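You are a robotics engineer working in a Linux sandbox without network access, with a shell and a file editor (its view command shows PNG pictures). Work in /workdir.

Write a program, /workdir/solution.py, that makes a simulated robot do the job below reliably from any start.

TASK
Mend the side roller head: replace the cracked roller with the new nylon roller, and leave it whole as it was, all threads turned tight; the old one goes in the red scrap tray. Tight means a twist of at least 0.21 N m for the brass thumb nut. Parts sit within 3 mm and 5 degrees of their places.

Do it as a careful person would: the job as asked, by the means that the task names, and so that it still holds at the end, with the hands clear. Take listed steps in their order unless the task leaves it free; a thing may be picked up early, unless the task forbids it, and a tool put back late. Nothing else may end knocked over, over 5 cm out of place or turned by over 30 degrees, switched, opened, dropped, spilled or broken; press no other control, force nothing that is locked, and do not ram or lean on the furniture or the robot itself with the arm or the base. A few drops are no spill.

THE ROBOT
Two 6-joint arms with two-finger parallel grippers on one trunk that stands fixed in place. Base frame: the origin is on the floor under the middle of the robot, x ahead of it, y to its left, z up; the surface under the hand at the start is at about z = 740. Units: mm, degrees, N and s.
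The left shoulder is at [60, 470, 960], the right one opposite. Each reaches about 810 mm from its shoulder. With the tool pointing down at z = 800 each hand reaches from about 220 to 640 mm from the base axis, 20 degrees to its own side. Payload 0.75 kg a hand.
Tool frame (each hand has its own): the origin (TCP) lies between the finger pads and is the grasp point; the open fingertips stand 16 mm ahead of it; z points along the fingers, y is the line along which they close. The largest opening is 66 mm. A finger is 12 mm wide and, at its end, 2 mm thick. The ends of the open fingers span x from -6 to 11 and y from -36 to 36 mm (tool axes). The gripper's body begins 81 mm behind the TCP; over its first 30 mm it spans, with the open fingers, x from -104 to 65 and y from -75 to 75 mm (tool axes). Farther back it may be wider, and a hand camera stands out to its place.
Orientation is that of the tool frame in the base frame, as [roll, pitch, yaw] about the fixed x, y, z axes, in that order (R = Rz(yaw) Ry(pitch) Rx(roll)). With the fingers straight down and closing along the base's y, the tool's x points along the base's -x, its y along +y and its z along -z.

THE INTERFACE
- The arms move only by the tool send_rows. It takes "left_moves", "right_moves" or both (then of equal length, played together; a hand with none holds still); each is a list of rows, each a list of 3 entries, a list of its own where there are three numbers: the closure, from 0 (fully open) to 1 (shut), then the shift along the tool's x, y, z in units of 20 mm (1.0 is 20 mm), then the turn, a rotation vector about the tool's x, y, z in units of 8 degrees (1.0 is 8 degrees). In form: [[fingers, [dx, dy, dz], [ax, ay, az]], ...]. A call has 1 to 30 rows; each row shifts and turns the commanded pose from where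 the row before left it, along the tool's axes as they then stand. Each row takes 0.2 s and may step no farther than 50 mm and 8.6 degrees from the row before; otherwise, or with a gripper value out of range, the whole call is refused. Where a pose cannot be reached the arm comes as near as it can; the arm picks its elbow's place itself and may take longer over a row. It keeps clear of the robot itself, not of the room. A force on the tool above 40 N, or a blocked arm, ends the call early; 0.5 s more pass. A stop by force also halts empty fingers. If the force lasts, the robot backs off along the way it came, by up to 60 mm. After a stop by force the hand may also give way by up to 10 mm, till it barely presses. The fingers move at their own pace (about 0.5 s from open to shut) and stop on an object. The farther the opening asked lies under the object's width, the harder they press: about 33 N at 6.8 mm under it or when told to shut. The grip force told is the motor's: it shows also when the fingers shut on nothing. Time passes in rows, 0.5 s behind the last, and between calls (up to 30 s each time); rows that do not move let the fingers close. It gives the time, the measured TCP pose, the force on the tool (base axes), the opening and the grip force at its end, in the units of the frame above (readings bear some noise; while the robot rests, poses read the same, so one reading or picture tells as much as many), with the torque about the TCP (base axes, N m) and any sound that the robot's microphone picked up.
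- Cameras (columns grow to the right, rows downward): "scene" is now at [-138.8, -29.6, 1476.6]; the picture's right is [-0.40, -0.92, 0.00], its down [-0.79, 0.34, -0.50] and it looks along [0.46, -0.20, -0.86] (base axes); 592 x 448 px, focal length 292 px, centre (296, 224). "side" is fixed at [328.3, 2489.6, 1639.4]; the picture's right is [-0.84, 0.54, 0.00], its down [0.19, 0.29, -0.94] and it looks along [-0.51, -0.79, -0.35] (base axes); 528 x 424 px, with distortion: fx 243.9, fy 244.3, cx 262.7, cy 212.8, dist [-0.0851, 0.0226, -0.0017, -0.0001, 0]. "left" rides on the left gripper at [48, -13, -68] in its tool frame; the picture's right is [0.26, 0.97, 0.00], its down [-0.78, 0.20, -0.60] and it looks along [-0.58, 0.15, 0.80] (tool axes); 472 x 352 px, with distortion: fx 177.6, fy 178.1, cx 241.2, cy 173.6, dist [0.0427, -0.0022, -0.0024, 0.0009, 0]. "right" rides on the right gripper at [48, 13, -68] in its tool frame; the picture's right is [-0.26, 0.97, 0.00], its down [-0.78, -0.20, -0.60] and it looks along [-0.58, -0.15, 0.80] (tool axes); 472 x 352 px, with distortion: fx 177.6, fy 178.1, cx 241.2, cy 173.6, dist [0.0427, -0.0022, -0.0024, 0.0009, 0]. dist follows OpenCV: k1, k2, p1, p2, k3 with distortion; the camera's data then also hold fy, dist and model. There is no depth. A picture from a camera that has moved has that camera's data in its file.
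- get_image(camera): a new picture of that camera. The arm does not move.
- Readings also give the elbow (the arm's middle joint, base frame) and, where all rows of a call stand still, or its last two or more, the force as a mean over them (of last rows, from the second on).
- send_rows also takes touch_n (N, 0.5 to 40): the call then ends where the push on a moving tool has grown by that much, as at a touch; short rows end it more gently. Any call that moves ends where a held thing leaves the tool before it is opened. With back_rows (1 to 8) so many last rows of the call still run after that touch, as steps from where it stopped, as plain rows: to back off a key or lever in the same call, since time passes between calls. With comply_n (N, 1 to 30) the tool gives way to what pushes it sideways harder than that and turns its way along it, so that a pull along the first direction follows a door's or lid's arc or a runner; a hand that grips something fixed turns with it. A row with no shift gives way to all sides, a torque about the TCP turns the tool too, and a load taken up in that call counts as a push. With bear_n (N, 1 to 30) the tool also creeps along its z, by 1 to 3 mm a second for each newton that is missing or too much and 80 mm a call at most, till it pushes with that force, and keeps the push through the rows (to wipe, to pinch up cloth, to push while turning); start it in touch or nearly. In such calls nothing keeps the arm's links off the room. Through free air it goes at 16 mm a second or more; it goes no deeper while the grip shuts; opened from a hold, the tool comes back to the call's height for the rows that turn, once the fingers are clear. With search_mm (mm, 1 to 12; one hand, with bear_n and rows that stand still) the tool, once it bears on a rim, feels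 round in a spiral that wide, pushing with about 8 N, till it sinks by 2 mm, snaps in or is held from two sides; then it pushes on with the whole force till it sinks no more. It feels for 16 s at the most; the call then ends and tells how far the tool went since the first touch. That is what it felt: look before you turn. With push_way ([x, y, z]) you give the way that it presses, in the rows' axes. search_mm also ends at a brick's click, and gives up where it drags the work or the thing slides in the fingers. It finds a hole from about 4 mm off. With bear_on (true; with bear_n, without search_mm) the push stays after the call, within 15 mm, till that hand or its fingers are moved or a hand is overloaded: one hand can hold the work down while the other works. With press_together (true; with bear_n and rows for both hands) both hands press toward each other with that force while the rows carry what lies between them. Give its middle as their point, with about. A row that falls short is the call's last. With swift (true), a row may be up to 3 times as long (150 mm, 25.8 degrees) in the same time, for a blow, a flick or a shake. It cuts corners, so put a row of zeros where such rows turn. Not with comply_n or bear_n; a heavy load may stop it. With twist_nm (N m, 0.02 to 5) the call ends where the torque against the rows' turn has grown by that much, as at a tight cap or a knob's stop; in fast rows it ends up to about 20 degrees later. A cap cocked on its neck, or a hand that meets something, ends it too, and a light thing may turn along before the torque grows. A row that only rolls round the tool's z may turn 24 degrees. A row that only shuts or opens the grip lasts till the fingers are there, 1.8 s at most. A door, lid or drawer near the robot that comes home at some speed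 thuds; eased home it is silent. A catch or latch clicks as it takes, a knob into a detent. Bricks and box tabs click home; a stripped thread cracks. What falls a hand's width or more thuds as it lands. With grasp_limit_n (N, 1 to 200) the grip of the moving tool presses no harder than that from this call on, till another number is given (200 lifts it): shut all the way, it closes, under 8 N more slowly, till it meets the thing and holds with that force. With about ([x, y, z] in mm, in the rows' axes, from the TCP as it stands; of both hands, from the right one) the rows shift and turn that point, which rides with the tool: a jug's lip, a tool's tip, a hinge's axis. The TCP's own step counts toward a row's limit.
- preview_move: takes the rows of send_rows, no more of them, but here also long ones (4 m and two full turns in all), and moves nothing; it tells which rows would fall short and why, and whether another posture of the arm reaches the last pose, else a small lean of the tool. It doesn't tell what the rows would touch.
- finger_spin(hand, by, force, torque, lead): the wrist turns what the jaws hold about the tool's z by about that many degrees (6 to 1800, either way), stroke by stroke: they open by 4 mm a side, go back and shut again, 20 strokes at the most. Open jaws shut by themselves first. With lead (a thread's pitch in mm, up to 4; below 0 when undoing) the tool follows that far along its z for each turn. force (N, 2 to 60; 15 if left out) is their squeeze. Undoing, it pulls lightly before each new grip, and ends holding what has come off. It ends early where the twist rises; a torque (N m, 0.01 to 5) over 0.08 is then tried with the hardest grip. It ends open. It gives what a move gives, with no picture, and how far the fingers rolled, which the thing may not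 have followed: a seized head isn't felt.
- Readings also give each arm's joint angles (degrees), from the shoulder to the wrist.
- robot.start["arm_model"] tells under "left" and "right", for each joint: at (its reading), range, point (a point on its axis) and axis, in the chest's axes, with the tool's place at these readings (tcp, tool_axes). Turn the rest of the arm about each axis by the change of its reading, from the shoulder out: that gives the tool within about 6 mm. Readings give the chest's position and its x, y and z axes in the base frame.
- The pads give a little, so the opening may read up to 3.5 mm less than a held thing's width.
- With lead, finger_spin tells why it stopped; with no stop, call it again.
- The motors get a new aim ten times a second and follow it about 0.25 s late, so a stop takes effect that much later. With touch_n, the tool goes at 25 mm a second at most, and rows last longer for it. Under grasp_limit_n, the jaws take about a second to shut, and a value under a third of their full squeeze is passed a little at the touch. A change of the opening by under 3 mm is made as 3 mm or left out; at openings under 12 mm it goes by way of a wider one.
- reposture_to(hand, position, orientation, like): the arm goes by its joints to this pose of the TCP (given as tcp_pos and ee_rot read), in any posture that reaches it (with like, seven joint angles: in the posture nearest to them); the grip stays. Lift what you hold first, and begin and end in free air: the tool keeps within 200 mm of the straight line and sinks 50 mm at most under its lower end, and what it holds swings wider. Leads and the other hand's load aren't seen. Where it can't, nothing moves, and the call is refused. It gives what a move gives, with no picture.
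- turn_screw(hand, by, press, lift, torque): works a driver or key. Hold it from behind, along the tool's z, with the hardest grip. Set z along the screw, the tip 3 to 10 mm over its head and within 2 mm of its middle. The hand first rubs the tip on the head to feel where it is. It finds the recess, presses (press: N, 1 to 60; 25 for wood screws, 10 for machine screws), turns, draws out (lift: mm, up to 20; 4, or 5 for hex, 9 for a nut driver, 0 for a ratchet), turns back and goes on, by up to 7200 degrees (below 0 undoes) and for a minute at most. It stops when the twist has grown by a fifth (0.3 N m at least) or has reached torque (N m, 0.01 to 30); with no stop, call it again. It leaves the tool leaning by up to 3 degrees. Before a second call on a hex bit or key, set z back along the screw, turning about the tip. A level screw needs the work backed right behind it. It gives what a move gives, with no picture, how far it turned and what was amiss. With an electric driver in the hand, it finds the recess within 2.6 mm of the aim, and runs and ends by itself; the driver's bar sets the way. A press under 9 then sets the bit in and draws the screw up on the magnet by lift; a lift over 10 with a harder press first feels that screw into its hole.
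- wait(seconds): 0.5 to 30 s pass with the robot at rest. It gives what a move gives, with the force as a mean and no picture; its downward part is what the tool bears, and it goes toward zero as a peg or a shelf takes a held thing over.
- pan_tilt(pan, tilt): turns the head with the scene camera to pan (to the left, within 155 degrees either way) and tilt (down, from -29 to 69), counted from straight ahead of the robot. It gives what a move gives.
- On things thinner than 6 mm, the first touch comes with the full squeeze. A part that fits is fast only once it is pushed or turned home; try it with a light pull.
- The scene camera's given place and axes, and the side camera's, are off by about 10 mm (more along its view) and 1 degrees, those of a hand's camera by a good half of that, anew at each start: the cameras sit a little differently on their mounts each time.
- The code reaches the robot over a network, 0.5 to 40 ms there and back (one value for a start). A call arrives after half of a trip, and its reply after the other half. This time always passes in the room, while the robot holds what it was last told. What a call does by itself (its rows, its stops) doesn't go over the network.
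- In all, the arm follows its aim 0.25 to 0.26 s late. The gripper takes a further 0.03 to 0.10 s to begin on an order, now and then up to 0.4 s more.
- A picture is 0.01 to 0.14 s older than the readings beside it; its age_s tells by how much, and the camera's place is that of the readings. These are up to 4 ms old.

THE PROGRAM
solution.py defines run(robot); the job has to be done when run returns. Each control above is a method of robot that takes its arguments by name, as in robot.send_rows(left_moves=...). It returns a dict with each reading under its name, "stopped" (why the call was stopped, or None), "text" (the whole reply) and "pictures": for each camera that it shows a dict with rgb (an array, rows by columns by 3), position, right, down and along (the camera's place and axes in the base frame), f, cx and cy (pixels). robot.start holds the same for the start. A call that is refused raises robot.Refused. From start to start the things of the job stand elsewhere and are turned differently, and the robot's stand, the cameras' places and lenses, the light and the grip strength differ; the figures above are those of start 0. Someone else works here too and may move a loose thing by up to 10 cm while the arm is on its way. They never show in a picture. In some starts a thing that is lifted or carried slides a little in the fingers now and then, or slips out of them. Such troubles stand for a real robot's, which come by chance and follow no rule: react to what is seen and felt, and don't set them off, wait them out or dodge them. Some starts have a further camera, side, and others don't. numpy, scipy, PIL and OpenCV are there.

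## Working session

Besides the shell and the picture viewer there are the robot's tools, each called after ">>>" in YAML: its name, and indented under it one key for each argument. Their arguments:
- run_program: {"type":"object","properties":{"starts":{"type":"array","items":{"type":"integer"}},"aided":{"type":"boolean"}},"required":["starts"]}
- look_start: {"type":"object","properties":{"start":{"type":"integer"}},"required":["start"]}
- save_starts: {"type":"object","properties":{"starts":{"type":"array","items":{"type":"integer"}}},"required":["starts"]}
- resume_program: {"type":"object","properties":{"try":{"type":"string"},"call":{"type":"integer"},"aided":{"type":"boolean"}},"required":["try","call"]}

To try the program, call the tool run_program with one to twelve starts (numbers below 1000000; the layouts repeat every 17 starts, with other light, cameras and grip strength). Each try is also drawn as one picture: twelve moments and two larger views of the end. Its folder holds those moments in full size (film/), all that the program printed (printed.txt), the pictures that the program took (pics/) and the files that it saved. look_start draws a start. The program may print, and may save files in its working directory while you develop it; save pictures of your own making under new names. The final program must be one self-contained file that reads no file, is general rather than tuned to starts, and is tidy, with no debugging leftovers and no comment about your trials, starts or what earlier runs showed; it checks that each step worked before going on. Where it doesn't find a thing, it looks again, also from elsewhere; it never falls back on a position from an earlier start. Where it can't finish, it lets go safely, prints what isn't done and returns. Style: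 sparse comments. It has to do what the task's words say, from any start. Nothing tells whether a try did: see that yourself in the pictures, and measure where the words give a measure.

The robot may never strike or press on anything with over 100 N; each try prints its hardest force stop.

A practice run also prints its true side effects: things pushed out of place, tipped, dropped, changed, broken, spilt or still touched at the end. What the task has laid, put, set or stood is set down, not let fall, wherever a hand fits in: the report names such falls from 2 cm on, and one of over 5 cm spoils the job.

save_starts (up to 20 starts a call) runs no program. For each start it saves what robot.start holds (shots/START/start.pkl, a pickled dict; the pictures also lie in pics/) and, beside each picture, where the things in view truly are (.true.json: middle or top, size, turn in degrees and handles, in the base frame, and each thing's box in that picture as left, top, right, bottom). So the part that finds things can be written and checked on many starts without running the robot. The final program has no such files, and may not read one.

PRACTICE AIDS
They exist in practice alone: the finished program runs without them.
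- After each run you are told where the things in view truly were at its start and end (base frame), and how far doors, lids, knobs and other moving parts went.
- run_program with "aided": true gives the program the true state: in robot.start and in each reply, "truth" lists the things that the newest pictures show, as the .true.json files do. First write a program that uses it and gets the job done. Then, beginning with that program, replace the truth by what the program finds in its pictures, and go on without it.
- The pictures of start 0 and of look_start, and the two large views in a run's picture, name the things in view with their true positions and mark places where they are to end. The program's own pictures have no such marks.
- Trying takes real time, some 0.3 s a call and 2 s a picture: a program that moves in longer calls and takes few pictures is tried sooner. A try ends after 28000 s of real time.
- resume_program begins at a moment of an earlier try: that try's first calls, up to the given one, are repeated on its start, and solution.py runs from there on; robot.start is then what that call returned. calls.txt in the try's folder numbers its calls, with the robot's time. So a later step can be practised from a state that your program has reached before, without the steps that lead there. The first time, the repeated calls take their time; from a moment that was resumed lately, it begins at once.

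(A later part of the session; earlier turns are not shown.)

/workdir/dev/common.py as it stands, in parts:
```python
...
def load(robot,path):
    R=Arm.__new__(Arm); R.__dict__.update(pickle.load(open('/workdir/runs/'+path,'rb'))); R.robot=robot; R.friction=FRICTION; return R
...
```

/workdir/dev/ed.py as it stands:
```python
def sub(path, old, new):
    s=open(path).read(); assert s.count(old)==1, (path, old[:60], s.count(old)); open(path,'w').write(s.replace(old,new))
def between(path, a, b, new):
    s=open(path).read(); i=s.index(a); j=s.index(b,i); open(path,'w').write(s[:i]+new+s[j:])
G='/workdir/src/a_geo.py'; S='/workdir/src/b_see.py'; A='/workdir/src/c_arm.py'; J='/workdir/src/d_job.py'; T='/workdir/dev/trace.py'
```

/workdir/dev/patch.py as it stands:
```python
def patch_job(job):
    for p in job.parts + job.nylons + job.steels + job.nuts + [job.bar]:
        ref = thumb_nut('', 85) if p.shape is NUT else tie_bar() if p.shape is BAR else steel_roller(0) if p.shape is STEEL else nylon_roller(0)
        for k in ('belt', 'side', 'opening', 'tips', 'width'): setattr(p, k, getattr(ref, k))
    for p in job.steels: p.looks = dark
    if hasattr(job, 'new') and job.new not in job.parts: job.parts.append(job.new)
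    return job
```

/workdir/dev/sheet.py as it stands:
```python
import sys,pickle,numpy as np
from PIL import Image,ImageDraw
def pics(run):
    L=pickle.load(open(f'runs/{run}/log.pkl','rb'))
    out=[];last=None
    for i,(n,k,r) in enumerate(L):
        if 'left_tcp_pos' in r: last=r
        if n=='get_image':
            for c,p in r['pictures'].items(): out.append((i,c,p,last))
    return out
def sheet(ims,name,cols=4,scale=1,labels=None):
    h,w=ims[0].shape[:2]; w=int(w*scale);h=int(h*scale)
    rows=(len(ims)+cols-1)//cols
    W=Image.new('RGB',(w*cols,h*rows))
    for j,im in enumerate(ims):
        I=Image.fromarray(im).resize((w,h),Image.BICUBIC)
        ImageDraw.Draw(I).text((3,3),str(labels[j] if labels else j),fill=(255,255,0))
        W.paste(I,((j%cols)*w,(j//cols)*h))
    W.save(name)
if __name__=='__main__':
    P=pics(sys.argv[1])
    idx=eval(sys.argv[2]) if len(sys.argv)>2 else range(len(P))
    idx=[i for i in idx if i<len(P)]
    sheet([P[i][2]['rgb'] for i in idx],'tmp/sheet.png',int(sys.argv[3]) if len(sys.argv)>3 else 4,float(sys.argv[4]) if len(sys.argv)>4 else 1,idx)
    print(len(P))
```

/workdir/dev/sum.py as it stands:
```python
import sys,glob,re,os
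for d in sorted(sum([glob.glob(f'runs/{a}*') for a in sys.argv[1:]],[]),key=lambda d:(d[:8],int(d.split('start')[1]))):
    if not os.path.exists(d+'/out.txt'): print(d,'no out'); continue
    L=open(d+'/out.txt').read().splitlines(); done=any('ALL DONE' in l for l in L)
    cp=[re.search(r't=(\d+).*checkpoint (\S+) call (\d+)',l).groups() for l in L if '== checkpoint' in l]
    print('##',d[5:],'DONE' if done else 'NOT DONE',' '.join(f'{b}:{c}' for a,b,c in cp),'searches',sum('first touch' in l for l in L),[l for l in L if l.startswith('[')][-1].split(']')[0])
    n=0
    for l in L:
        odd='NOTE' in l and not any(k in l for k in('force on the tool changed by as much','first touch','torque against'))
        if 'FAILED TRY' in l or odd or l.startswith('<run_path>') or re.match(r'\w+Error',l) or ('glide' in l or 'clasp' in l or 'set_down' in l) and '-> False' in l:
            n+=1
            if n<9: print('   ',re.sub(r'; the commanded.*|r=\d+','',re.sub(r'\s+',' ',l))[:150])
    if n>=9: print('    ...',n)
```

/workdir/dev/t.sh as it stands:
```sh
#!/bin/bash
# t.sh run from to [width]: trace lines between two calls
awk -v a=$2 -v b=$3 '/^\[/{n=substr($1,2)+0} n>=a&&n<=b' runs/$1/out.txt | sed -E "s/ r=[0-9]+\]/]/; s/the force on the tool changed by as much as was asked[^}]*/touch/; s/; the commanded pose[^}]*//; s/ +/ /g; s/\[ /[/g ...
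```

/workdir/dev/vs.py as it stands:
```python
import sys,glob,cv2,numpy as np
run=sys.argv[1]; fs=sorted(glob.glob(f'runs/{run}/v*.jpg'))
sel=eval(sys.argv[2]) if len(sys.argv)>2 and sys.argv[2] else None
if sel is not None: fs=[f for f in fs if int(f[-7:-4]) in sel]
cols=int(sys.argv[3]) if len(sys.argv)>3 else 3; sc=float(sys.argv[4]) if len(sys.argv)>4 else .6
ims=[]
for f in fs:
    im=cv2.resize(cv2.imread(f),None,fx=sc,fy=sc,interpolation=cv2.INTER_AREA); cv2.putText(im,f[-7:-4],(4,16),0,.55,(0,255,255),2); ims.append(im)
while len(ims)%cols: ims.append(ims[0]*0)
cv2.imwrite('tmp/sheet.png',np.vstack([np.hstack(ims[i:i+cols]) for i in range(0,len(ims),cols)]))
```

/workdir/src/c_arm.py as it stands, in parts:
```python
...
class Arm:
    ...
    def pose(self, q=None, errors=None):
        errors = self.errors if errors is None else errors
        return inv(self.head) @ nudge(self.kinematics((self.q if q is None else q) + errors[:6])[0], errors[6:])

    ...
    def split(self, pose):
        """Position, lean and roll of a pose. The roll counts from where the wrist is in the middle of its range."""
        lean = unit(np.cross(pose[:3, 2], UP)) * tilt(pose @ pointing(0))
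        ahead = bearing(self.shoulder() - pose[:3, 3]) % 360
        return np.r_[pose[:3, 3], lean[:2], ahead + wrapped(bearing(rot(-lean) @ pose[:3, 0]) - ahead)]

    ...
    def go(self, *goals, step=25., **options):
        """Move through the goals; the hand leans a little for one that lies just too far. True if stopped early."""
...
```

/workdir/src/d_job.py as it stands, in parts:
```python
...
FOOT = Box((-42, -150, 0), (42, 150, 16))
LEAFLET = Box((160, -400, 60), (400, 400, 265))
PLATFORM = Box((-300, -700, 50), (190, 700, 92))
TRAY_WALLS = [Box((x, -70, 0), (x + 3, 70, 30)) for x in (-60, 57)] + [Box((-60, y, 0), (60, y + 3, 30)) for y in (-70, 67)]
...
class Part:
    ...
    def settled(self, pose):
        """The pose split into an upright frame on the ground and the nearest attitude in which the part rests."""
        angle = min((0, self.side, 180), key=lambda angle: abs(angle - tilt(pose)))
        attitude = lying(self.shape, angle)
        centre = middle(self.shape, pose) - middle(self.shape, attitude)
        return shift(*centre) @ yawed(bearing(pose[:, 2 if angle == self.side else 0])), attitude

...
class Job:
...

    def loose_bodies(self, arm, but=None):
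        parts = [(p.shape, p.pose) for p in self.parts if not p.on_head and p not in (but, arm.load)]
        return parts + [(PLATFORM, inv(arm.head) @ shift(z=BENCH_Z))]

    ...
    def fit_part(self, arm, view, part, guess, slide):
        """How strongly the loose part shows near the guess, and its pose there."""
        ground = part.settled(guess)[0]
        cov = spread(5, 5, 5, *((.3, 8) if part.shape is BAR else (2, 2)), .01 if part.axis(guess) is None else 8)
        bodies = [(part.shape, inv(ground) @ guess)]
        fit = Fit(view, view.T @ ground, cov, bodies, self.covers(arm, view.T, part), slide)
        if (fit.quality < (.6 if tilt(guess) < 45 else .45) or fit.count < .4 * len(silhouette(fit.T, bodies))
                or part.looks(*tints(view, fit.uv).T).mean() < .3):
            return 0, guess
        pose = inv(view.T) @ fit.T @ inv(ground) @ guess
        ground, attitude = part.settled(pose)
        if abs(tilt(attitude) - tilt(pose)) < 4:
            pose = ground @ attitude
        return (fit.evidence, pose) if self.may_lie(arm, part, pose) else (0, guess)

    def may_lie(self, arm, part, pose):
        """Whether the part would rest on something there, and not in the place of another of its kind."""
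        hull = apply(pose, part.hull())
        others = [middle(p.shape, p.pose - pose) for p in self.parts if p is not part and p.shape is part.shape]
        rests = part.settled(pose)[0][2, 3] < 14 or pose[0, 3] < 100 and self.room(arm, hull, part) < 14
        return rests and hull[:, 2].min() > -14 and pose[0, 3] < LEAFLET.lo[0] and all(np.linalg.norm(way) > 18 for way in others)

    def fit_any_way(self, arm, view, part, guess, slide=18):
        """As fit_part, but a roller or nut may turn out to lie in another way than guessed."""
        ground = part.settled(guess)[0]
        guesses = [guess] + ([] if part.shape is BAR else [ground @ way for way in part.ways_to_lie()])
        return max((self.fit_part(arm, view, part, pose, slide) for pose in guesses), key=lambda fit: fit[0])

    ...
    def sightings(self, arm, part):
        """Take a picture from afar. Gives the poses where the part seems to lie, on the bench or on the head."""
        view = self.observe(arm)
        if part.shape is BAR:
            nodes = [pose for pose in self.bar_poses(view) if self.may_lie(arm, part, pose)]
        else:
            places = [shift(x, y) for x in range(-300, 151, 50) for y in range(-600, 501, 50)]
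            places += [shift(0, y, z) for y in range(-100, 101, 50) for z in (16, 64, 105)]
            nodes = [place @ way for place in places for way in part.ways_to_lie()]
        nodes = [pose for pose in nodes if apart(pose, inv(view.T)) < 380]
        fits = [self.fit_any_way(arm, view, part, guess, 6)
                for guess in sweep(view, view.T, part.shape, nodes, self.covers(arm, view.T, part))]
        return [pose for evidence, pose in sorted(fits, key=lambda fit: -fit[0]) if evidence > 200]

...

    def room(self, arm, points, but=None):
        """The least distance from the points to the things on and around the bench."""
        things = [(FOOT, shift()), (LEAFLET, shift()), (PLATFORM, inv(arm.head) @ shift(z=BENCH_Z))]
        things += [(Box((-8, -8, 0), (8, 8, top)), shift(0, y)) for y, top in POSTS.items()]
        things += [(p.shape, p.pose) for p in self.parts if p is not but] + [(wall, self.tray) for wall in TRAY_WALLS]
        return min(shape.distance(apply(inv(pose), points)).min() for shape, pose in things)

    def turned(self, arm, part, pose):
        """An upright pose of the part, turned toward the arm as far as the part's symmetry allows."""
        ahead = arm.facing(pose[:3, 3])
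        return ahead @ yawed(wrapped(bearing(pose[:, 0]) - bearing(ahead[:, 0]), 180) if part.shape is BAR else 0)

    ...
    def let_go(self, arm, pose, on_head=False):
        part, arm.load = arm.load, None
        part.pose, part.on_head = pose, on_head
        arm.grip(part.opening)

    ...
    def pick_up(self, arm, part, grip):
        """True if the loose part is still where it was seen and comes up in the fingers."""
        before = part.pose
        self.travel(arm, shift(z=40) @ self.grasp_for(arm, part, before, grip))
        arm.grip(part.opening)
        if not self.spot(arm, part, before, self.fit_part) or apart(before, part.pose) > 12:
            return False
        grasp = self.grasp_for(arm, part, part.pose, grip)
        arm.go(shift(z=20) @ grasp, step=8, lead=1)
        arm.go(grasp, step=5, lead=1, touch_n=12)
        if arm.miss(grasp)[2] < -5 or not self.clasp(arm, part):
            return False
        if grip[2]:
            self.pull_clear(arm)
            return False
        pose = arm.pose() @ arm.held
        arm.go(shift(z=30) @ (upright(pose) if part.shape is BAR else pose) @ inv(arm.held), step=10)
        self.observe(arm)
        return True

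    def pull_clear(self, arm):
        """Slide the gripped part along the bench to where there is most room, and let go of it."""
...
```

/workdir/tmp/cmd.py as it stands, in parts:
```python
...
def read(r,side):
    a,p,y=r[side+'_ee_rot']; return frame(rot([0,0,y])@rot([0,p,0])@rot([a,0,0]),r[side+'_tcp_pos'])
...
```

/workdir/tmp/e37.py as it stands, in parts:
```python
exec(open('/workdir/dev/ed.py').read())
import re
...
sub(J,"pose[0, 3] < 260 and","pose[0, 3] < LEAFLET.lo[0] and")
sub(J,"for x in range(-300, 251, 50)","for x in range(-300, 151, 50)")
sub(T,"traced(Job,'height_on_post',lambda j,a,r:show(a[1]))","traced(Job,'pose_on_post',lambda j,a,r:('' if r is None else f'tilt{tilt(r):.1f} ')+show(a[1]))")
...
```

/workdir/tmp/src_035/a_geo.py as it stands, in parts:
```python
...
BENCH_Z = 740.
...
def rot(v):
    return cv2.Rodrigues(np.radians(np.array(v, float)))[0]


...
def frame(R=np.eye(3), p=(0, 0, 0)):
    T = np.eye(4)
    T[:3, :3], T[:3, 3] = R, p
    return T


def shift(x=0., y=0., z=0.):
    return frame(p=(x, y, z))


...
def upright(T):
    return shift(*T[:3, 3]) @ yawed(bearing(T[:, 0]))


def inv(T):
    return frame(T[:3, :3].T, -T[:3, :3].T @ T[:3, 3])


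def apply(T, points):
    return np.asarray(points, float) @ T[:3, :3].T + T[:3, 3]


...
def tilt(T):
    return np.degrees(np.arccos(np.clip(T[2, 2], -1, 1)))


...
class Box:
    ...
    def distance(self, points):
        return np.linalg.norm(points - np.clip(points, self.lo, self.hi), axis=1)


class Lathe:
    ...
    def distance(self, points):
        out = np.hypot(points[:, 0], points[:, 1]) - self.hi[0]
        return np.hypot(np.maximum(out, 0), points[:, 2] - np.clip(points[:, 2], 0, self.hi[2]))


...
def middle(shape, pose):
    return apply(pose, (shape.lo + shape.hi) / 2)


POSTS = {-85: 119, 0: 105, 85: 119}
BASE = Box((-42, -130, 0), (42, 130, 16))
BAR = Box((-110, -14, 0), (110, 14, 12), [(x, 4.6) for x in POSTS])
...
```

```bash
cd /workdir && python dev/sum.py 037; dev/t.sh 037_start23 18 95 230; python - <<'E'
import pickle,numpy as np,glob
for d in sorted(glob.glob('/workdir/runs/037_*')):
    L=pickle.load(open(d+'/log.pkl','rb'))
    seen={}
    for n,k,r in L:
        t=r.get('truth')
        if t:
            t=t if isinstance(t,list) else t['things']
            for a in t:
                if 'brass' in a['name'] and a['centre'][2]>800: seen[a['centre'][1]>-60]=(a['tilt'],a['centre'])
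    print(d[-8:],seen)
E
```

```text
## 037_start23 NOT DONE 0:0 1:22 1_39:39 1_73:73 1_92:92 searches 0 [92 t=264 r=411
    [39 t=94 ] NOTE {'stopped in row 4 (left hand)': 'the force on the tool passed its limit at 40 N (the readings are from after the stop)
    [39 t=94 ] FAILED TRY: the left arm has met something on its way
    [41 t=96 ] NOTE {'stopped in row 5 (left hand)': 'the held thing left the tool
    [73 t=198 ] NOTE {'stopped in row 4 (left hand)': 'the force on the tool passed its limit at 40 N (the readings are from after the stop)
    [73 t=198 ] FAILED TRY: the left arm has met something on its way
    [75 t=201 ] NOTE {'stopped in row 3 (left hand)': 'the force on the tool passed its limit at 40 N (the readings are from after the stop)
    [77 t=204 ] NOTE {'stopped in row 5 (left hand)': 'the arm was blocked (hand on something outside)
    [92 t=264 ] FAILED TRY: the new nylon roller lies where no hand can take it
    ... 9
## 037_start24 DONE 0:0 1:22 2:29 3:113 4:149 5:170 6:191 7:213 8:244 9:281 10:306 11:371 12:490 searches 3 [495 t=1053 r=1087
## 037_start25 DONE 0:0 1:22 2:29 2_67:67 3:113 4:152 4_169:169 5:175 6:194 7:216 8:241 9:267 9_276:276 10:303 11:369 12:434 searches 1 [439 t=827 r=857
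    [67 t=156 ] NOTE {'heard': 'thud', 'stopped in row 6 (left hand)': 'the held thing left the tool
    [67 t=156 ] FAILED TRY: a part has slipped out of the left hand
    [169 t=382 ] NOTE {'stopped in row 4 (right hand)': 'the held thing left the tool
    [169 t=382 ] FAILED TRY: a part has slipped out of the right hand
    [276 t=542 ] NOTE {'stopped in row 4 (right hand)': 'the held thing left the tool
    [276 t=542 ] FAILED TRY: a part has slipped out of the right hand
## 037_start26 DONE 0:0 1:22 1_39:39 2:46 3:82 4:123 5:141 6:162 7:184 7_195:195 7_212:212 8:245 9:271 10:294 11:362 12:423 searches 1 [428 t=802 r=850
    [39 t=95 ] NOTE {'stopped in row 13 (left hand)': 'the held thing left the tool
    [39 t=95 ] FAILED TRY: a part has slipped out of the left hand
    [195 t=388 ] NOTE {'stopped in row 4 (right hand)': 'the held thing left the tool
    [195 t=388 ] FAILED TRY: a part has slipped out of the right hand
    [212 t=440 ] NOTE {'stopped in row 4 (right hand)': 'the held thing left the tool
    [212 t=440 ] FAILED TRY: a part has slipped out of the right hand
## 037_start27 DONE 0:0 1:22 2:47 3:84 4:121 5:141 6:161 7:183 8:212 9:237 10:281 11:348 11_358:358 12:425 searches 1 [430 t=807 r=826
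    [358 t=673 ] NOTE {'stopped in row 4 (left hand)': 'the held thing left the tool
    [358 t=673 ] FAILED TRY: a part has slipped out of the left hand
## 037_start28 DONE 0:0 1:22 2:29 3:71 4:110 5:130 6:151 7:173 8:205 9:230 10:254 11:315 12:378 searches 1 [383 t=706 r=740
## 037_start29 DONE 0:0 1:22 2:29 3:70 4:109 4_123:123 5:153 6:172 7:192 8:218 9:245 10:271 11:334 12:405 searches 1 [410 t=729 r=766
    [123 t=266 ] NOTE {'stopped in row 1 (right hand)': 'the held thing left the tool
    [123 t=266 ] FAILED TRY: a part has slipped out of the right hand
## 037_start30 DONE 0:0 1:22 2:47 3:88 4:125 5:145 6:164 7:186 8:213 9:240 10:264 11:327 12:387 searches 0 [392 t=719 r=748
## 037_start31 DONE 0:0 1:22 1_39:39 2:46 3:123 4:161 5:180 6:200 7:221 8:251 9:276 10:300 11:362 12:466 searches 2 [471 t=984 r=979
    [39 t=95 ] NOTE {'stopped in row 7 (left hand)': 'the held thing left the tool
    [39 t=95 ] FAILED TRY: a part has slipped out of the left hand
## 037_start32 DONE 0:0 1:22 2:47 3:86 3_117:117 4:148 5:169 6:189 7:211 8:243 9:266 10:292 11:359 12:426 searches 1 [431 t=794 r=815
    [117 t=279 ] NOTE {'stopped in row 7 (right hand)': 'the held thing left the tool
    [117 t=279 ] FAILED TRY: a part has slipped out of the right hand
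## 037_start33 DONE 0:0 1:22 2:47 3:120 4:157 5:176 6:195 7:215 8:244 9:272 10:306 11:372 11_382:382 12:503 searches 2 [508 t=1059 r=1074
    [382 t=788 ] NOTE {'stopped in row 4 (left hand)': 'the held thing left the tool
    [382 t=788 ] FAILED TRY: a part has slipped out of the left hand
## 037_start36 DONE 0:0 1:22 2:29 3:104 4:142 5:162 6:182 7:204 7_215:215 8:248 9:273 10:296 11:371 12:479 searches 0 [484 t=974 r=984
    [215 t=468 ] NOTE {'stopped in row 8 (right hand)': 'the held thing left the tool
    [215 t=468 ] FAILED TRY: a part has slipped out of the right hand
    [305 t=589 ] clasp R right thumb nut -> False tcp[-170. -60.5 20. ] w49.0 F[0.6, 1.0, 0.7] tw0.01
[22 t=28] observe L -> view head q0.78 n1070 x[0.1 0.2 1. 0.2 0.1 0.]
[22 t=28] find_head L ((0 0) (0 -70) (-50 40)) -> view [454.22 -68.34 739.35 0.08 -0.1 -1.03][0.08 0.24 0.05 -0.86 -1.6 -0.15]
[22 t=28] ===== checkpoint 1 call 22
[22 t=28] ===== lay the new roller ready
[25 t=38] observe R -> view head q0.84 n188 x[1.1 -0.2 -1.9 0.1 0. 0.]
[25 t=38] spot R new nylon roller [-100. 200. 0.] fit_any_way -> False [-100. 200. 0.] tilt0 TRUE [171. 166. 21.]t0 part q0.00 n171 x[1.3 -2.8 -1.4 0.3 -0.1 -0.] | part q0.00 n171 x[1.3 -2.8 -1.4 0.3 -0.1 -0.] | part q0.00 n171 x[
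[27 t=42] observe R -> view head q0.72 n1108 x[-0.7 -1. -0.1 -0.2 -0. -0.]
[27 t=42] sightings R new nylon roller -> ([-3.9 84. 44.3] [-1.7 84.7 39.4] [-1.4 -83.9 38.9]) tilt180 tilt180 tilt180 TRUE [171. 166. 20.]t0 part q1.00 n35 x[-1.6 4.4 -0.3 -0.1 -0.1 0.] | part q0.91 n116 x[-11.7 2.9 8.4 -0.5 -1.7
[29 t=74] observe R -> view head q0.76 n1077 x[-0.6 -0.4 0.1 -0.1 0.2 0.]
[29 t=74] spot R new nylon roller [-3.9 84. 44.3] fit_any_way -> True [-1.7 83.1 43.1] tilt180 TRUE [170. 166. 20.]t0 part q0.72 n36 x[9.4 -2.9 4.1 0.1 0.9 -2.8] | part q0.68 n69 x[2.1 -0.8 -1.2 0.2 0.1 -0.] | part q0.68 n69 x[-2.
[29 t=74] any_grip new nylon roller -> (L (-50 39 0)) 
[33 t=86] observe L -> view head q0.70 n405 x[1.3 -0.2 1.9 -0.7 -0.4 0.2]
[33 t=86] spot L new nylon roller [-1.7 83.1 43.1] fit_part -> True [-0.2 84.9 37.1] tilt180 TRUE [161. 169. 20.]t0 part q0.54 n69 x[-1.4 -1.8 -6. -0. -0.5 -0.]
[36 t=90] clasp L new nylon roller -> True tcp[1.9 92.7 38.4] w54.1 load[0.7 84.8 37.1] tilt[26.7 177.8] F[2.0, 0.5, 5.4] tw-0.07
[38 t=91] observe L -> view head q0.61 n289 x[-0.7 -0.2 1.6 -0.2 0. 0.] | head q0.58 n289 x[-0.6 -0. 1.4 -0. -0. 0.] | part q0.05 n128 x[-1.2 0. 1. 0.3 -0.9 0.]
[38 t=91] pick_up L new nylon roller (-50 39 0) -> True tcp[1.1 95.3 39.1] w53.5 load[0.1 87.3 37.7] tilt[-22.8 -177.8] F[21.4, -24.7, -21.3] tw-0.02
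[39 t=94] NOTE {'stopped in row 4 (left hand)': 'the force on the tool passed its limit at 40 N (the readings are from after the stop)} 
[39 t=94] set_down L [-113.2 181.1 30.4] RAISED Failed the left arm has met something on its way
[39 t=94] make_handy R new nylon roller RAISED Failed the left arm has met something on its way
[39 t=94] FAILED TRY: the left arm has met something on its way
[39 t=94] ===== checkpoint 1_39 call 39
[41 t=96] NOTE {'stopped in row 5 (left hand)': 'the held thing left the tool} 
[41 t=96] set_down L [-113.2 181.1 30.4] RAISED Failed a part has slipped out of the left hand
[41 t=96] free_hand RAISED Failed a part has slipped out of the left hand
[45 t=102] free_hand -> None
[48 t=112] observe R -> view head q0.77 n1081 x[-0.2 -0.3 -0.1 -0.1 0. -0.]
[48 t=112] spot R new nylon roller [4. 115.3 0.] fit_any_way -> False [4. 115.3 0.] tilt0 TRUE [170. 166. 20.]t0 part q0.71 n34 x[-1.2 1.5 0.9 -0.1 -0.1 -1.3] | part q0.66 n106 x[-4.1 -0. 1.1 -0. -0.5 -1.2] | part q0.54 n91 x[-7.7
[50 t=114] observe R -> view head q0.76 n1077 x[-0.4 -0. -0.1 -0. 0.1 -0.]
[50 t=114] sightings R new nylon roller -> ([154.8 192.8 27.8] [-0.9 84.2 39.5] [-4.5 74.8 93.3]) tilt107 tilt180 tilt107 TRUE [170. 166. 20.]t0 part q1.00 n36 x[-8.2 0. 2.7 -0.1 -0.1 -0.] | part q1.00 n43 x[-7.9 -3.5 4.4 0.1 -0.2
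[53 t=149] observe L -> view(free) 
[53 t=149] spot L new nylon roller [154.8 192.8 27.8] fit_any_way -> False [4. 115.3 0.] tilt0 TRUE [161. 168. 20.]t0 part q0.93 n168 x[3.8 5.4 1.1 1.4 -0.5 -0.] | part q0.45 n105 x[2.5 -0.2 -0.8 0. 0.3 1.5] | part q0.44 n177 x[5.
[56 t=158] observe R -> view head q0.75 n1064 x[0.3 -0.2 -0. -0. -0. -0.]
[56 t=158] spot R new nylon roller [-0.9 84.2 39.5] fit_any_way -> True [-0.8 84.1 39.3] tilt180 TRUE [170. 166. 20.]t0 part q0.70 n69 x[-0.1 0. -0.3 -0.2 -0. -0.] | part q0.70 n69 x[0.1 -0. -0.3 0.2 0. -0.] | part q0.64 n36 x[9.7
[56 t=158] any_grip new nylon roller -> (L (-25 39 0)) 
[60 t=170] observe L -> view head q0.65 n951 x[1.5 -0.3 -1.3 0.2 -0.2 0.1]
[60 t=170] spot L new nylon roller [-0.8 84.1 39.3] fit_part -> False [-0.8 84.1 39.3] tilt180 TRUE [161. 169. 20.]t0 part q0.52 n69 x[-0.4 -0.8 -2.4 0.5 -0.1 0.]
[60 t=170] pick_up L new nylon roller (-25 39 0) -> False tcp[-8.2 91.6 72.3] w66.0 F[0.6, -0.4, 1.4] tw-0.03
[63 t=180] observe R -> view head q0.73 n1075 x[-0.1 -0. 0.2 -0. 0. 0.]
[63 t=180] spot R new nylon roller [-0.8 84.1 39.3] fit_any_way -> True [-0.7 84.1 39.2] tilt180 TRUE [170. 166. 20.]t0 part q0.86 n28 x[0.1 3.1 -0.4 -0.2 0.1 2.5] | part q0.73 n30 x[1.8 2.5 1.2 -0.3 0.2 -5.5] | part q0.68 n28 x[2
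[63 t=180] any_grip new nylon roller -> (L (-25 39 0)) 
[67 t=191] observe L -> view head q0.67 n898 x[-0. -0.1 -0.1 -0.1 -0. 0.]
[67 t=191] spot L new nylon roller [-0.7 84.1 39.2] fit_part -> True [-0.3 85. 36.7] tilt180 TRUE [161. 168. 20.]t0 part q0.51 n70 x[0.4 0.8 -2.5 -0.4 0.1 0.]
[70 t=195] clasp L new nylon roller -> True tcp[-2.2 93.2 36.5] w53.5 load[0.1 85.1 36.7] tilt[50.4 -172.8] F[-2.5, 4.7, 5.1] tw0.01
[72 t=196] observe L -> view(free) head q0.59 n459 x[0.3 0.4 0.6 0.4 -0.2 0.3] | head q0.49 n460 x[-0.1 -0.1 0. 0.1 -0.1 0.] | part q0.04 n136 x[3.6 0.6 -5.9 -0.4 4.4 -0.]
[72 t=196] pick_up L new nylon roller (-25 39 0) -> True tcp[-3.7 93.8 37.9] w53.5 load[-1.1 85.7 37.9] tilt[53. -171.2] F[20.3, -23.5, -22.5] tw0.00
[73 t=198] NOTE {'stopped in row 4 (left hand)': 'the force on the tool passed its limit at 40 N (the readings are from after the stop)} 
[73 t=198] set_down L [-113.3 181.2 30.4] RAISED Failed the left arm has met something on its way
[73 t=198] make_handy R new nylon roller RAISED Failed the left arm has met something on its way
[73 t=198] FAILED TRY: the left arm has met something on its way
[73 t=198] ===== checkpoint 1_73 call 73
[75 t=201] NOTE {'stopped in row 3 (left hand)': 'the force on the tool passed its limit at 40 N (the readings are from after the stop)} 
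[75 t=201] set_down L [-113.3 181.2 30.4] RAISED Failed the left arm has met something on its way
[75 t=201] free_hand RAISED Failed the left arm has met something on its way
[77 t=204] NOTE {'stopped in row 5 (left hand)': 'the arm was blocked (hand on something outside)} 
[77 t=204] set_down L [-113.3 181.2 30.4] RAISED Failed a part has slipped out of the left hand
[77 t=204] free_hand RAISED Failed a part has slipped out of the left hand
[81 t=210] free_hand -> None
[84 t=218] observe R -> view head q0.77 n1079 x[-0.1 0.1 -0. -0. 0. 0.]
[84 t=218] spot R new nylon roller [-3.7 113.9 0.] fit_any_way -> False [-3.7 113.9 0.] tilt0 TRUE [170. 166. 20.]t0 part q0.78 n76 x[17.3 8.6 -5.7 -0.5 1.4 6.8] | part q0.63 n63 x[4.2 -1. 1.6 0.1 0.5 -0.2] | part q0.61 n83 x[2.8 
[86 t=220] observe R -> view head q0.77 n1089 x[-0.1 -0.2 -0.1 -0. 0. -0.]
[86 t=220] sightings R new nylon roller -> ([158. 194. 27.4] [-9.5 74.8 58.6] [-0.8 84.3 38.8]) tilt107 tilt0 tilt180 TRUE [170. 166. 20.]t0 part q1.00 n42 x[-8. -3.3 3.8 0.1 -0.2 -0.] | part q1.00 n45 x[-6.4 4.3 6.1 0.1 -0.5 0.] 
[89 t=255] observe L -> view(free) 
[89 t=255] spot L new nylon roller [158. 194. 27.4] fit_any_way -> False [-3.7 113.9 0.] tilt0 TRUE [161. 168. 20.]t0 part q0.96 n171 x[3.5 1.8 2.5 1.3 -0.4 0.] | part q0.46 n106 x[4.7 2. -2. -0.1 0.5 0.8] | part q0.44 n173 x[2. -
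[92 t=264] observe R -> view head q0.72 n1103 x[-0.5 -0.4 -0. -0.1 0.1 0.1]
[92 t=264] spot R new nylon roller [-9.5 74.8 58.6] fit_any_way -> True [-2.4 75.1 85.4] tilt107 TRUE [170. 166. 20.]t0 part q0.69 n78 x[-1.9 0.8 -1.4 -0.2 1.5 0.] | part q0.69 n78 x[-1.9 0.8 -1.4 -0.2 1.5 0.] | part q0.66 n94 x[-
[92 t=264] any_grip new nylon roller RAISED Failed the new nylon roller lies where no hand can take it
[92 t=264] make_handy R new nylon roller RAISED Failed the new nylon roller lies where no hand can take it
[92 t=264] FAILED TRY: the new nylon roller lies where no hand can take it
[92 t=264] ===== checkpoint 1_92 call 92
Traceback (most recent call last):
 File "solution.py", line 1618, in wrap
 body(ROBOT)
 ~~~~^^^^^^^
 File "solution.py", line 1762, in body
 say('=====',name); job.attempt(loud(job,step,i),part); broken=False
 ~~~~~~~~~~~^^^^^^^^^^^^^^^^^^^^^^^
 File "solution.py", line 1556, in attempt
 raise trouble
 File "solution.py", line 1553, in attempt
 return step(*parts)
 File "solution.py", line 1720, in f
 try: step(*parts)
 ~~~~^^^^^^^^
 File "solution.py", line 1462, in lay_ready
 self.make_handy(arm, part)
 ~~~~~~~~~~~~~~~^^^^^^^^^^^
 File "solution.py", line 1660, in g
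 try: r=f(self,*a,**k)
 ~^^^^^^^^^^^^^
 File "solution.py", line 1447, in make_handy
 helper, grip = self.any_grip(part)
 ~~~~~~~~~~~~~^^^^^^
 File "solution.py", line 1660, in g
 try: r=f(self,*a,**k)
 ~^^^^^^^^^^^^^
 File "solution.py", line 1221, in any_grip
 raise Failed(f'the {part.name} lies where no hand can take it')
<run_path>.Failed: the new nylon roller lies where no hand can take it
_start23 {True: (0, [450.0, 15.0, 853.0]), False: (0, [450.0, -155.0, 853.0])}
_start24 {True: (0, [500.0, 15.0, 853.0]), False: (0, [500.0, -155.0, 853.0])}
_start25 {True: (0, [450.0, 65.0, 853.0]), False: (0, [450.0, -105.0, 853.0])}
_start26 {True: (0, [450.0, 65.0, 853.0]), False: (0, [450.0, -105.0, 853.0])}
_start27 {True: (0, [450.0, 15.0, 853.0]), False: (0, [450.0, -155.0, 853.0])}
_start28 {True: (0, [450.0, 65.0, 853.0]), False: (0, [450.0, -105.0, 853.0])}
_start29 {True: (0, [450.0, 15.0, 853.0]), False: (0, [450.0, -155.0, 853.0])}
_start30 {True: (0, [450.0, 15.0, 853.0]), False: (0, [450.0, -155.0, 853.0])}
_start31 {True: (0, [450.0, 15.0, 853.0]), False: (0, [450.0, -155.0, 853.0])}
_start32 {True: (0, [450.0, 15.0, 853.0]), False: (0, [450.0, -155.0, 853.0])}
_start33 {True: (0, [500.0, 15.0, 853.0]), False: (0, [500.0, -155.0, 853.0])}
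_start36 {True: (0, [500.0, -35.0, 853.0]), False: (0, [500.0, -205.0, 853.0])}
```

```bash
cd /workdir && python - <<'E'
import pickle,numpy as np,glob,json,re
rows={}
def things(t): return t if isinstance(t,list) else t['things']
for d in sorted(glob.glob('/workdir/runs/0[23]*_start*')):
    st=int(d.split('start')[1])
    try: L=pickle.load(open(d+'/log.pkl','rb'))
    except Exception: continue
    if L[0][2].get('time_s',0)>0: continue
    R=rows.setdefault(st,{})
    for n,k,r in L:
        t=r.get('truth')
        if not t: continue
        for a in things(t):
            if a['name']=='nylon roller' and a['centre'][2]<770: R.setdefault('new',a['centre'][:2])
            if 'cracked' in a['name']: R.setdefault('head',a['centre'][:2])
            if 'leaflet' in a['name']: R.setdefault(a['name'],(a['centre'],a['size'],a['yaw'],a.get('tilt')))
for st in sorted(rows,key=lambda s:(s%17,s)):
    R=rows[st]
    if 'head' in R: print(st%17,st,R['head'],np.array(R.get('new',[0,0]))-R['head'],[(np.array(v[0][:2])-R['head'],v[1:]) for k,v in R.items() if k=='roller leaflet'])
print({k for R in rows.values() for k in R})
E
ls shots | tr '\n' ' '
```

```text
0 0 [450.0, -20.0] [-106.   72.] [(array([324., -85.]), ([420.0, 193.0, 265.0], -80.0, 0))]
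1 1 [450.0, -70.0] [126. 231.] [(array([361.,  11.]), ([420.0, 193.0, 265.0], -89.0, 0))]
1 18 [450.0, -70.0] [126. 231.] [(array([361.,  11.]), ([420.0, 193.0, 265.0], -89.0, 0))]
2 2 [500.0, -120.0] [-97. 165.] [(array([222.,  54.]), ([420.0, 193.0, 265.0], -94.0, 0))]
2 19 [500.0, -120.0] [-97. 165.] [(array([222.,  54.]), ([420.0, 193.0, 265.0], -94.0, 0))]
2 36 [500.0, -120.0] [-97. 165.] [(array([222.,  54.]), ([420.0, 193.0, 265.0], -94.0, 0))]
3 3 [450.0, -70.0] [-164.  103.] [(array([352., -70.]), ([420.0, 193.0, 265.0], -84.0, 0))]
3 20 [450.0, -70.0] [-164.  103.] [(array([352., -69.]), ([420.0, 193.0, 265.0], -84.0, 0))]
4 4 [450.0, -20.0] [ 21. 311.] [(array([ 280., -133.]), ([420.0, 193.0, 265.0], -84.0, 0))]
4 21 [450.0, -20.0] [ 21. 311.] [(array([ 280., -133.]), ([420.0, 193.0, 265.0], -84.0, 0))]
5 5 [450.0, -170.0] [-112.  238.] [(array([283., -35.]), ([420.0, 193.0, 265.0], -104.0, 0))]
5 22 [450.0, -170.0] [-112.  238.] [(array([283., -35.]), ([420.0, 193.0, 265.0], -104.0, 0))]
6 6 [450.0, -70.0] [167. 173.] [(array([345.,  55.]), ([420.0, 193.0, 265.0], -94.0, 0))]
6 23 [450.0, -70.0] [167. 173.] [(array([345.,  55.]), ([420.0, 193.0, 265.0], -94.0, 0))]
7 7 [500.0, -70.0] [-122.  123.] [(array([347.,  89.]), ([420.0, 193.0, 265.0], -88.0, 0))]
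7 24 [500.0, -70.0] [-122.  123.] [(array([347.,  88.]), ([420.0, 193.0, 265.0], -88.0, 0))]
8 8 [450.0, -20.0] [-146.  -19.] [(array([316.,   7.]), ([420.0, 193.0, 265.0], -85.0, 0))]
8 25 [450.0, -20.0] [-146.  -19.] [(array([316.,   6.]), ([420.0, 193.0, 265.0], -86.0, 0))]
9 9 [450.0, -20.0] [ 33. 249.] [(array([213.,  43.]), ([420.0, 193.0, 265.0], -86.0, 0))]
9 26 [450.0, -20.0] [ 33. 249.] [(array([213.,  43.]), ([420.0, 193.0, 265.0], -86.0, 0))]
10 10 [450.0, -70.0] [-147.  302.] [(array([256., -17.]), ([420.0, 193.0, 265.0], -71.0, 0))]
10 27 [450.0, -70.0] [-147.  302.] [(array([256., -16.]), ([420.0, 193.0, 265.0], -71.0, 0))]
11 11 [450.0, -20.0] [-100.   94.] [(array([331., -48.]), ([420.0, 193.0, 265.0], -86.0, 0))]
11 28 [450.0, -20.0] [-100.   94.] [(array([331., -47.]), ([420.0, 193.0, 265.0], -86.0, 0))]
12 12 [450.0, -70.0] [-112.  164.] [(array([260.,  33.]), ([420.0, 193.0, 265.0], -71.0, 0))]
12 29 [450.0, -70.0] [-112.  164.] [(array([260.,  33.]), ([420.0, 193.0, 265.0], -71.0, 0))]
13 13 [450.0, -70.0] [-50. 184.] [(array([336.,  93.]), ([420.0, 193.0, 265.0], -99.0, 0))]
13 30 [450.0, -70.0] [-50. 184.] [(array([336.,  93.]), ([420.0, 193.0, 265.0], -99.0, 0))]
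14 14 [450.0, -70.0] [-117.  223.] [(array([ 274., -136.]), ([420.0, 193.0, 265.0], -105.0, 0))]
14 31 [450.0, -70.0] [-117.  223.] [(array([ 274., -136.]), ([420.0, 193.0, 265.0], -105.0, 0))]
15 15 [450.0, -70.0] [ 16. 219.] [(array([335., -96.]), ([420.0, 193.0, 265.0], -97.0, 0))]
15 32 [450.0, -70.0] [ 16. 219.] [(array([335., -96.]), ([420.0, 193.0, 265.0], -97.0, 0))]
16 16 [500.0, -70.0] [ 41. 230.] [(array([219.,  75.]), ([420.0, 193.0, 265.0], -92.0, 0))]
16 33 [500.0, -70.0] [ 41. 230.] [(array([219.,  75.]), ([420.0, 193.0, 265.0], -92.0, 0))]
{'head', 'carton leaflet', 'roller leaflet', 'new'}
0 1 10 11 12 13 14 15 16 2 3 4 5 6 7 8 9 
```

>>> look_start:
  start: 23

```text
time_s: 0.0
left_tcp_pos: [350.3, 38.0, 1011.2]
left_ee_rot: [179.1, -0.6, 179.8]
left_ft_force: [-0.9, -0.4, -0.5]
left_moment: [-0.05, 0.0, 0.01]
left_width: 66.0
left_gripper_force: 0.0
left_joint angles: [56.1, 36.9, 0.0, 44.2, 0.0, 100.0, 55.8]
left_elbow: [187.0, 280.9, 1164.1]
right_tcp_pos: [356.1, -218.2, 1039.7]
right_ee_rot: [-179.4, -0.6, -179.8]
right_ft_force: [1.0, 0.8, 0.0]
right_moment: [0.0, -0.01, -0.02]
right_width: 66.0
right_gripper_force: 0.1
right_joint angles: [40.4, 6.3, 0.0, 86.1, 0.0, 88.5, 40.2]
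right_elbow: [129.8, -409.9, 1252.0]
chest position: [0.0, -0.1, 960.2]
chest axes: [[1.0, 0.0, 0.0], [0.0, 1.0, 0.0], [0.0, 0.0, 1.0]]
pictures: runs/038_start23/pics/000_scene.png, runs/038_start23/pics/000_right.png, runs/038_start23/pics/000_left.png, runs/038_start23/pics/000_side.png
```

View /workdir/runs/038_start23/pics/000_scene.png

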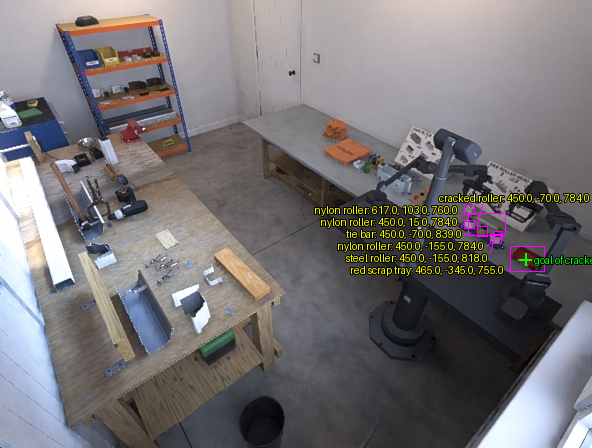

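```bash
cd /workdir && ls runs | grep start6; python dev/vs.py 037_start23 "[22,53,89]" 3 .7
```

```text
015_start6
016_start6
021_start6
022_start6
024_start6
```

View /workdir/tmp/sheet.png

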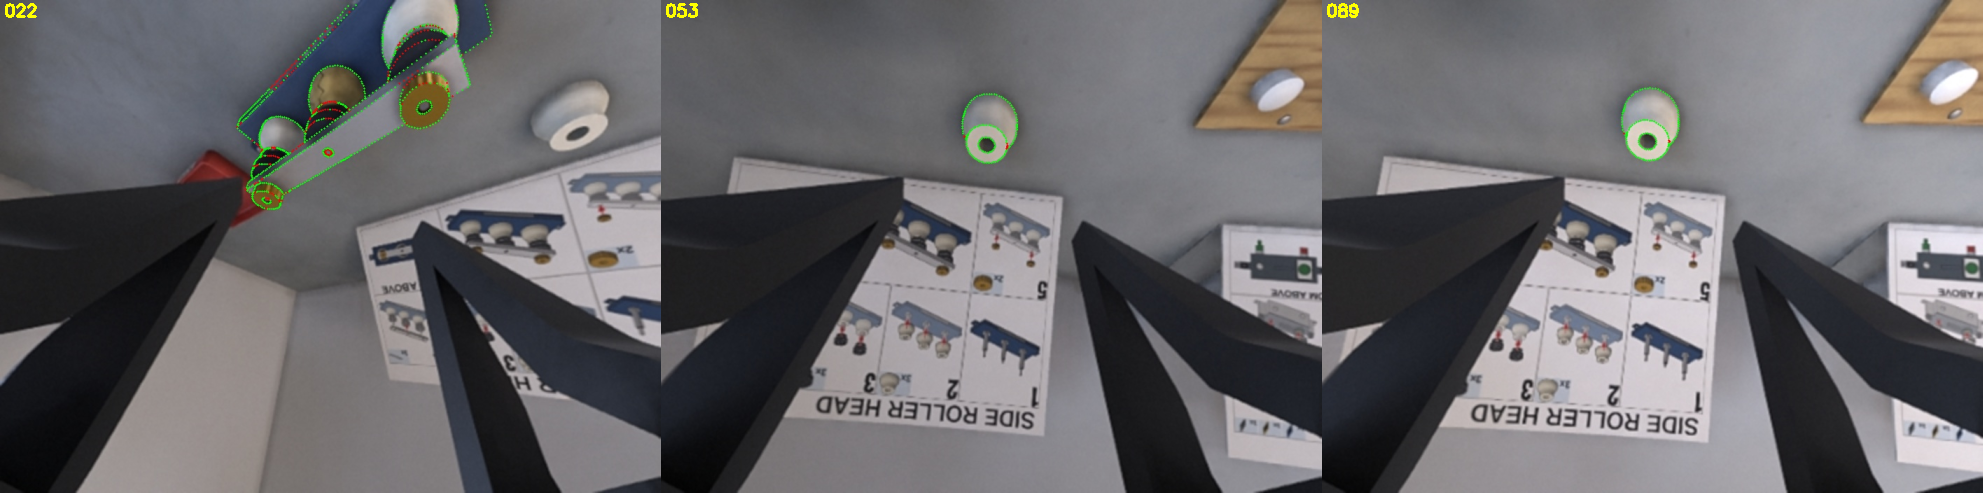

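```bash
cd /workdir && cat > tmp/e38.py <<'E'
exec(open('/workdir/dev/ed.py').read())
sub(J,"LEAFLET = Box((160, -400, 60), (400, 400, 265))","LEAFLET = Box((0, -400, 0), (200, 400, 300))\nBACK = 115.")
between(J,"    def may_lie","    def fit_any_way",'''    def may_lie(self, arm, part, pose):
        """Whether the part would rest on something there, and not inside another thing."""
        hull = apply(pose, part.hull())
        others = [(BASE, shift())] + [(p.shape, p.pose) for p in self.parts if p is not part]
        free = clearance([middle(part.shape, pose)], others) > min(part.shape.hi[1:]) / 5
        rests = part.settled(pose)[0][2, 3] < 14 or pose[0, 3] < 80 and self.room(arm, hull, part) < 14
        return free and rests and hull[:, 2].min() > -14 and pose[0, 3] < 260

''')
sub(J,"for x in range(-300, 151, 50)","for x in range(-300, 251, 50)")
sub(J,'''        if (fit.quality < (.6 if tilt(guess) < 45 else .45) or fit.count''','''        least = .75 if guess[0, 3] > BACK else .6 if tilt(guess) < 45 else .45
        if (fit.quality < least or fit.count''')
sub(J,'''"""How strongly the loose part shows near the guess, and its pose there."""''','''"""How strongly the loose part shows near the guess, and its pose there.

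        At the back of the bench the fit has to be better, or a drawing on the leaflet might pass."""''')
between(J,"    def room(self","    def turned",'''    def room(self, arm, points, but=None):
        """The least distance from the points to the things around. The leaflet leans back behind all the parts."""
        back = max(BACK, *(p.pose[0, 3] + 30 for p in self.parts))
        things = [(FOOT, shift()), (LEAFLET, frame(rot([0, 27, 0]), (back, 0, 0))), self.platform(arm)]
        things += [(Box((-8, -8, 0), (8, 8, top)), shift(0, y)) for y, top in POSTS.items()]
        things += [(p.shape, p.pose) for p in self.parts if p is not but] + [(wall, self.tray) for wall in TRAY_WALLS]
        return clearance(points, things)

''')
sub(J,"return parts + [(PLATFORM, inv(arm.head) @ shift(z=BENCH_Z))]","return parts + [self.platform(arm)]")
sub(J,"    def loose_bodies",'''    def platform(self, arm):
        return PLATFORM, inv(arm.head) @ shift(z=BENCH_Z)

    def loose_bodies''')
sub(G,"POSTS = {",'''def clearance(points, bodies):
    return min(shape.distance(apply(inv(pose), points)).min() for shape, pose in bodies)


POSTS = {''')
sub(J,'''        arm.go(shift(z=30) @ (upright(pose) if part.shape is BAR else pose) @ inv(arm.held), step=10)
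''','''        arm.go(shift(z=30) @ (upright(pose) if part.shape is BAR else pose) @ inv(arm.held), step=10)
        if (arm.pose() @ arm.held)[2, 3] < pose[2, 3] + 10:
            self.let_go(arm, pose)
            return False
''')
E
python tmp/e38.py; sed -n 1,40p tmp/tp.py; cat tmp/lib2.py
```

```text
exec(open('/workdir/tmp/lib2.py').read())
def chain(job,part,user,verbose=False):
    """simulate make_handy without the robot; gives number of regrasps or the failure"""
    for k in range(5):
        if job.plain_grip(user,part,part.pose): return k
        try: arm,grip=job.any_grip(part)
        except Failed: return f'nogrip{k}'
        if grip[2]: return 'pull'
        g=job.grasp_for(arm,part,part.pose,grip); arm.take_on(part,inv(g)@part.pose)
        place=next(job.free_places(arm,part,[user]),None); held=arm.held; arm.load=None
        if verbose: print('   ',arm.side,grip,'lean in',round(lean_in(held)),'->',None if place is None else (place[:3,3].round(),round(tilt(place))))
        if place is None: return f'noplace{k}'
        ground,att=part.settled(place); part.pose=shift(z=-ground[2,3])@ground@att
    return 'loop'
if __name__=='__main__':
  rng=np.random.default_rng(1)
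  for run in ('025_start0','026_start1','021_start2','026_start5','026_start7'):
    for cp,name in ((3,'nut0'),(7,'new'),(8,'steel'),(10,'nut0'),(11,'nut1')):
        try: job=load_job(run,cp)
        except FileNotFoundError: continue
        part=job.nuts[int(name[3])] if 'nut' in name else getattr(job,name); part.on_head=False; user=job.nearer(part,part.seat); res={}
        t=time.time()
        for i in range(9):
            while True:
                xy=rng.uniform((-230,-250),(60,280)); att=(0,180,part.side)[i%3]
                part.pose=shift(*xy)@yawed(rng.uniform(0,360))@lying(part.shape,att)
                if job.room(user,apply(part.pose,part.hull()),part)>1 and not job.in_tray(part): break
            p0=part.pose; r=chain(job,part,user); res.setdefault(att,[]).append(r if isinstance(r,int) else f'{r}@{xy.round()}')
        print(run[4:],cp,name,f'{(time.time()-t)/9:.1f}s',res,flush=True)
import sys,pickle,types,time,glob,copy
exec(''.join(open(f).read() for f in sorted(glob.glob('/workdir/src/*.py'))))
np.set_printoptions(precision=2,suppress=True,linewidth=200)
sys.path.insert(0,'/workdir/dev')
from sheet import sheet
def load_job(run,i):
    class U(pickle.Unpickler):
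        def persistent_load(s,k): return globals()[k]
    return patch_job(U(open(f'/workdir/runs/{run}/job{i}.pkl','rb')).load())
_L={}
exec(open('/workdir/dev/patch.py').read())
def log(run):
    if run not in _L: _L[run]=pickle.load(open(f'/workdir/runs/{run}/log.pkl','rb'))
    return _L[run]
def view_at(run,n,job):
    L=log(run); name,k,r=L[n]; assert name=='get_image'
    arm=getattr(job,k['camera']); arm.note(next(L[j][2] for j in range(n,-1,-1) if 'left_tcp_pos' in L[j][2]))
    arm.robot=types.SimpleNamespace(get_image=lambda camera:r)
    return arm,arm.look()
def draw(view,uv=None,agrees=None,scale=3,box=None):
    img=cv2.resize(view.rgb,None,fx=scale,fy=scale,interpolation=cv2.INTER_CUBIC)
    if uv is not None:
        for i,(u,v) in enumerate(uv): cv2.circle(img,(int(round((u+.5)*scale-.5)),int(round((v+.5)*scale-.5))),1,(0,255,0) if agrees is None or agrees[i] else (255,0,0),-1)
    if box is not None: img=img[box[1]*scale:box[3]*scale,box[0]*scale:box[2]*scale]
    return np.ascontiguousarray(img)
```

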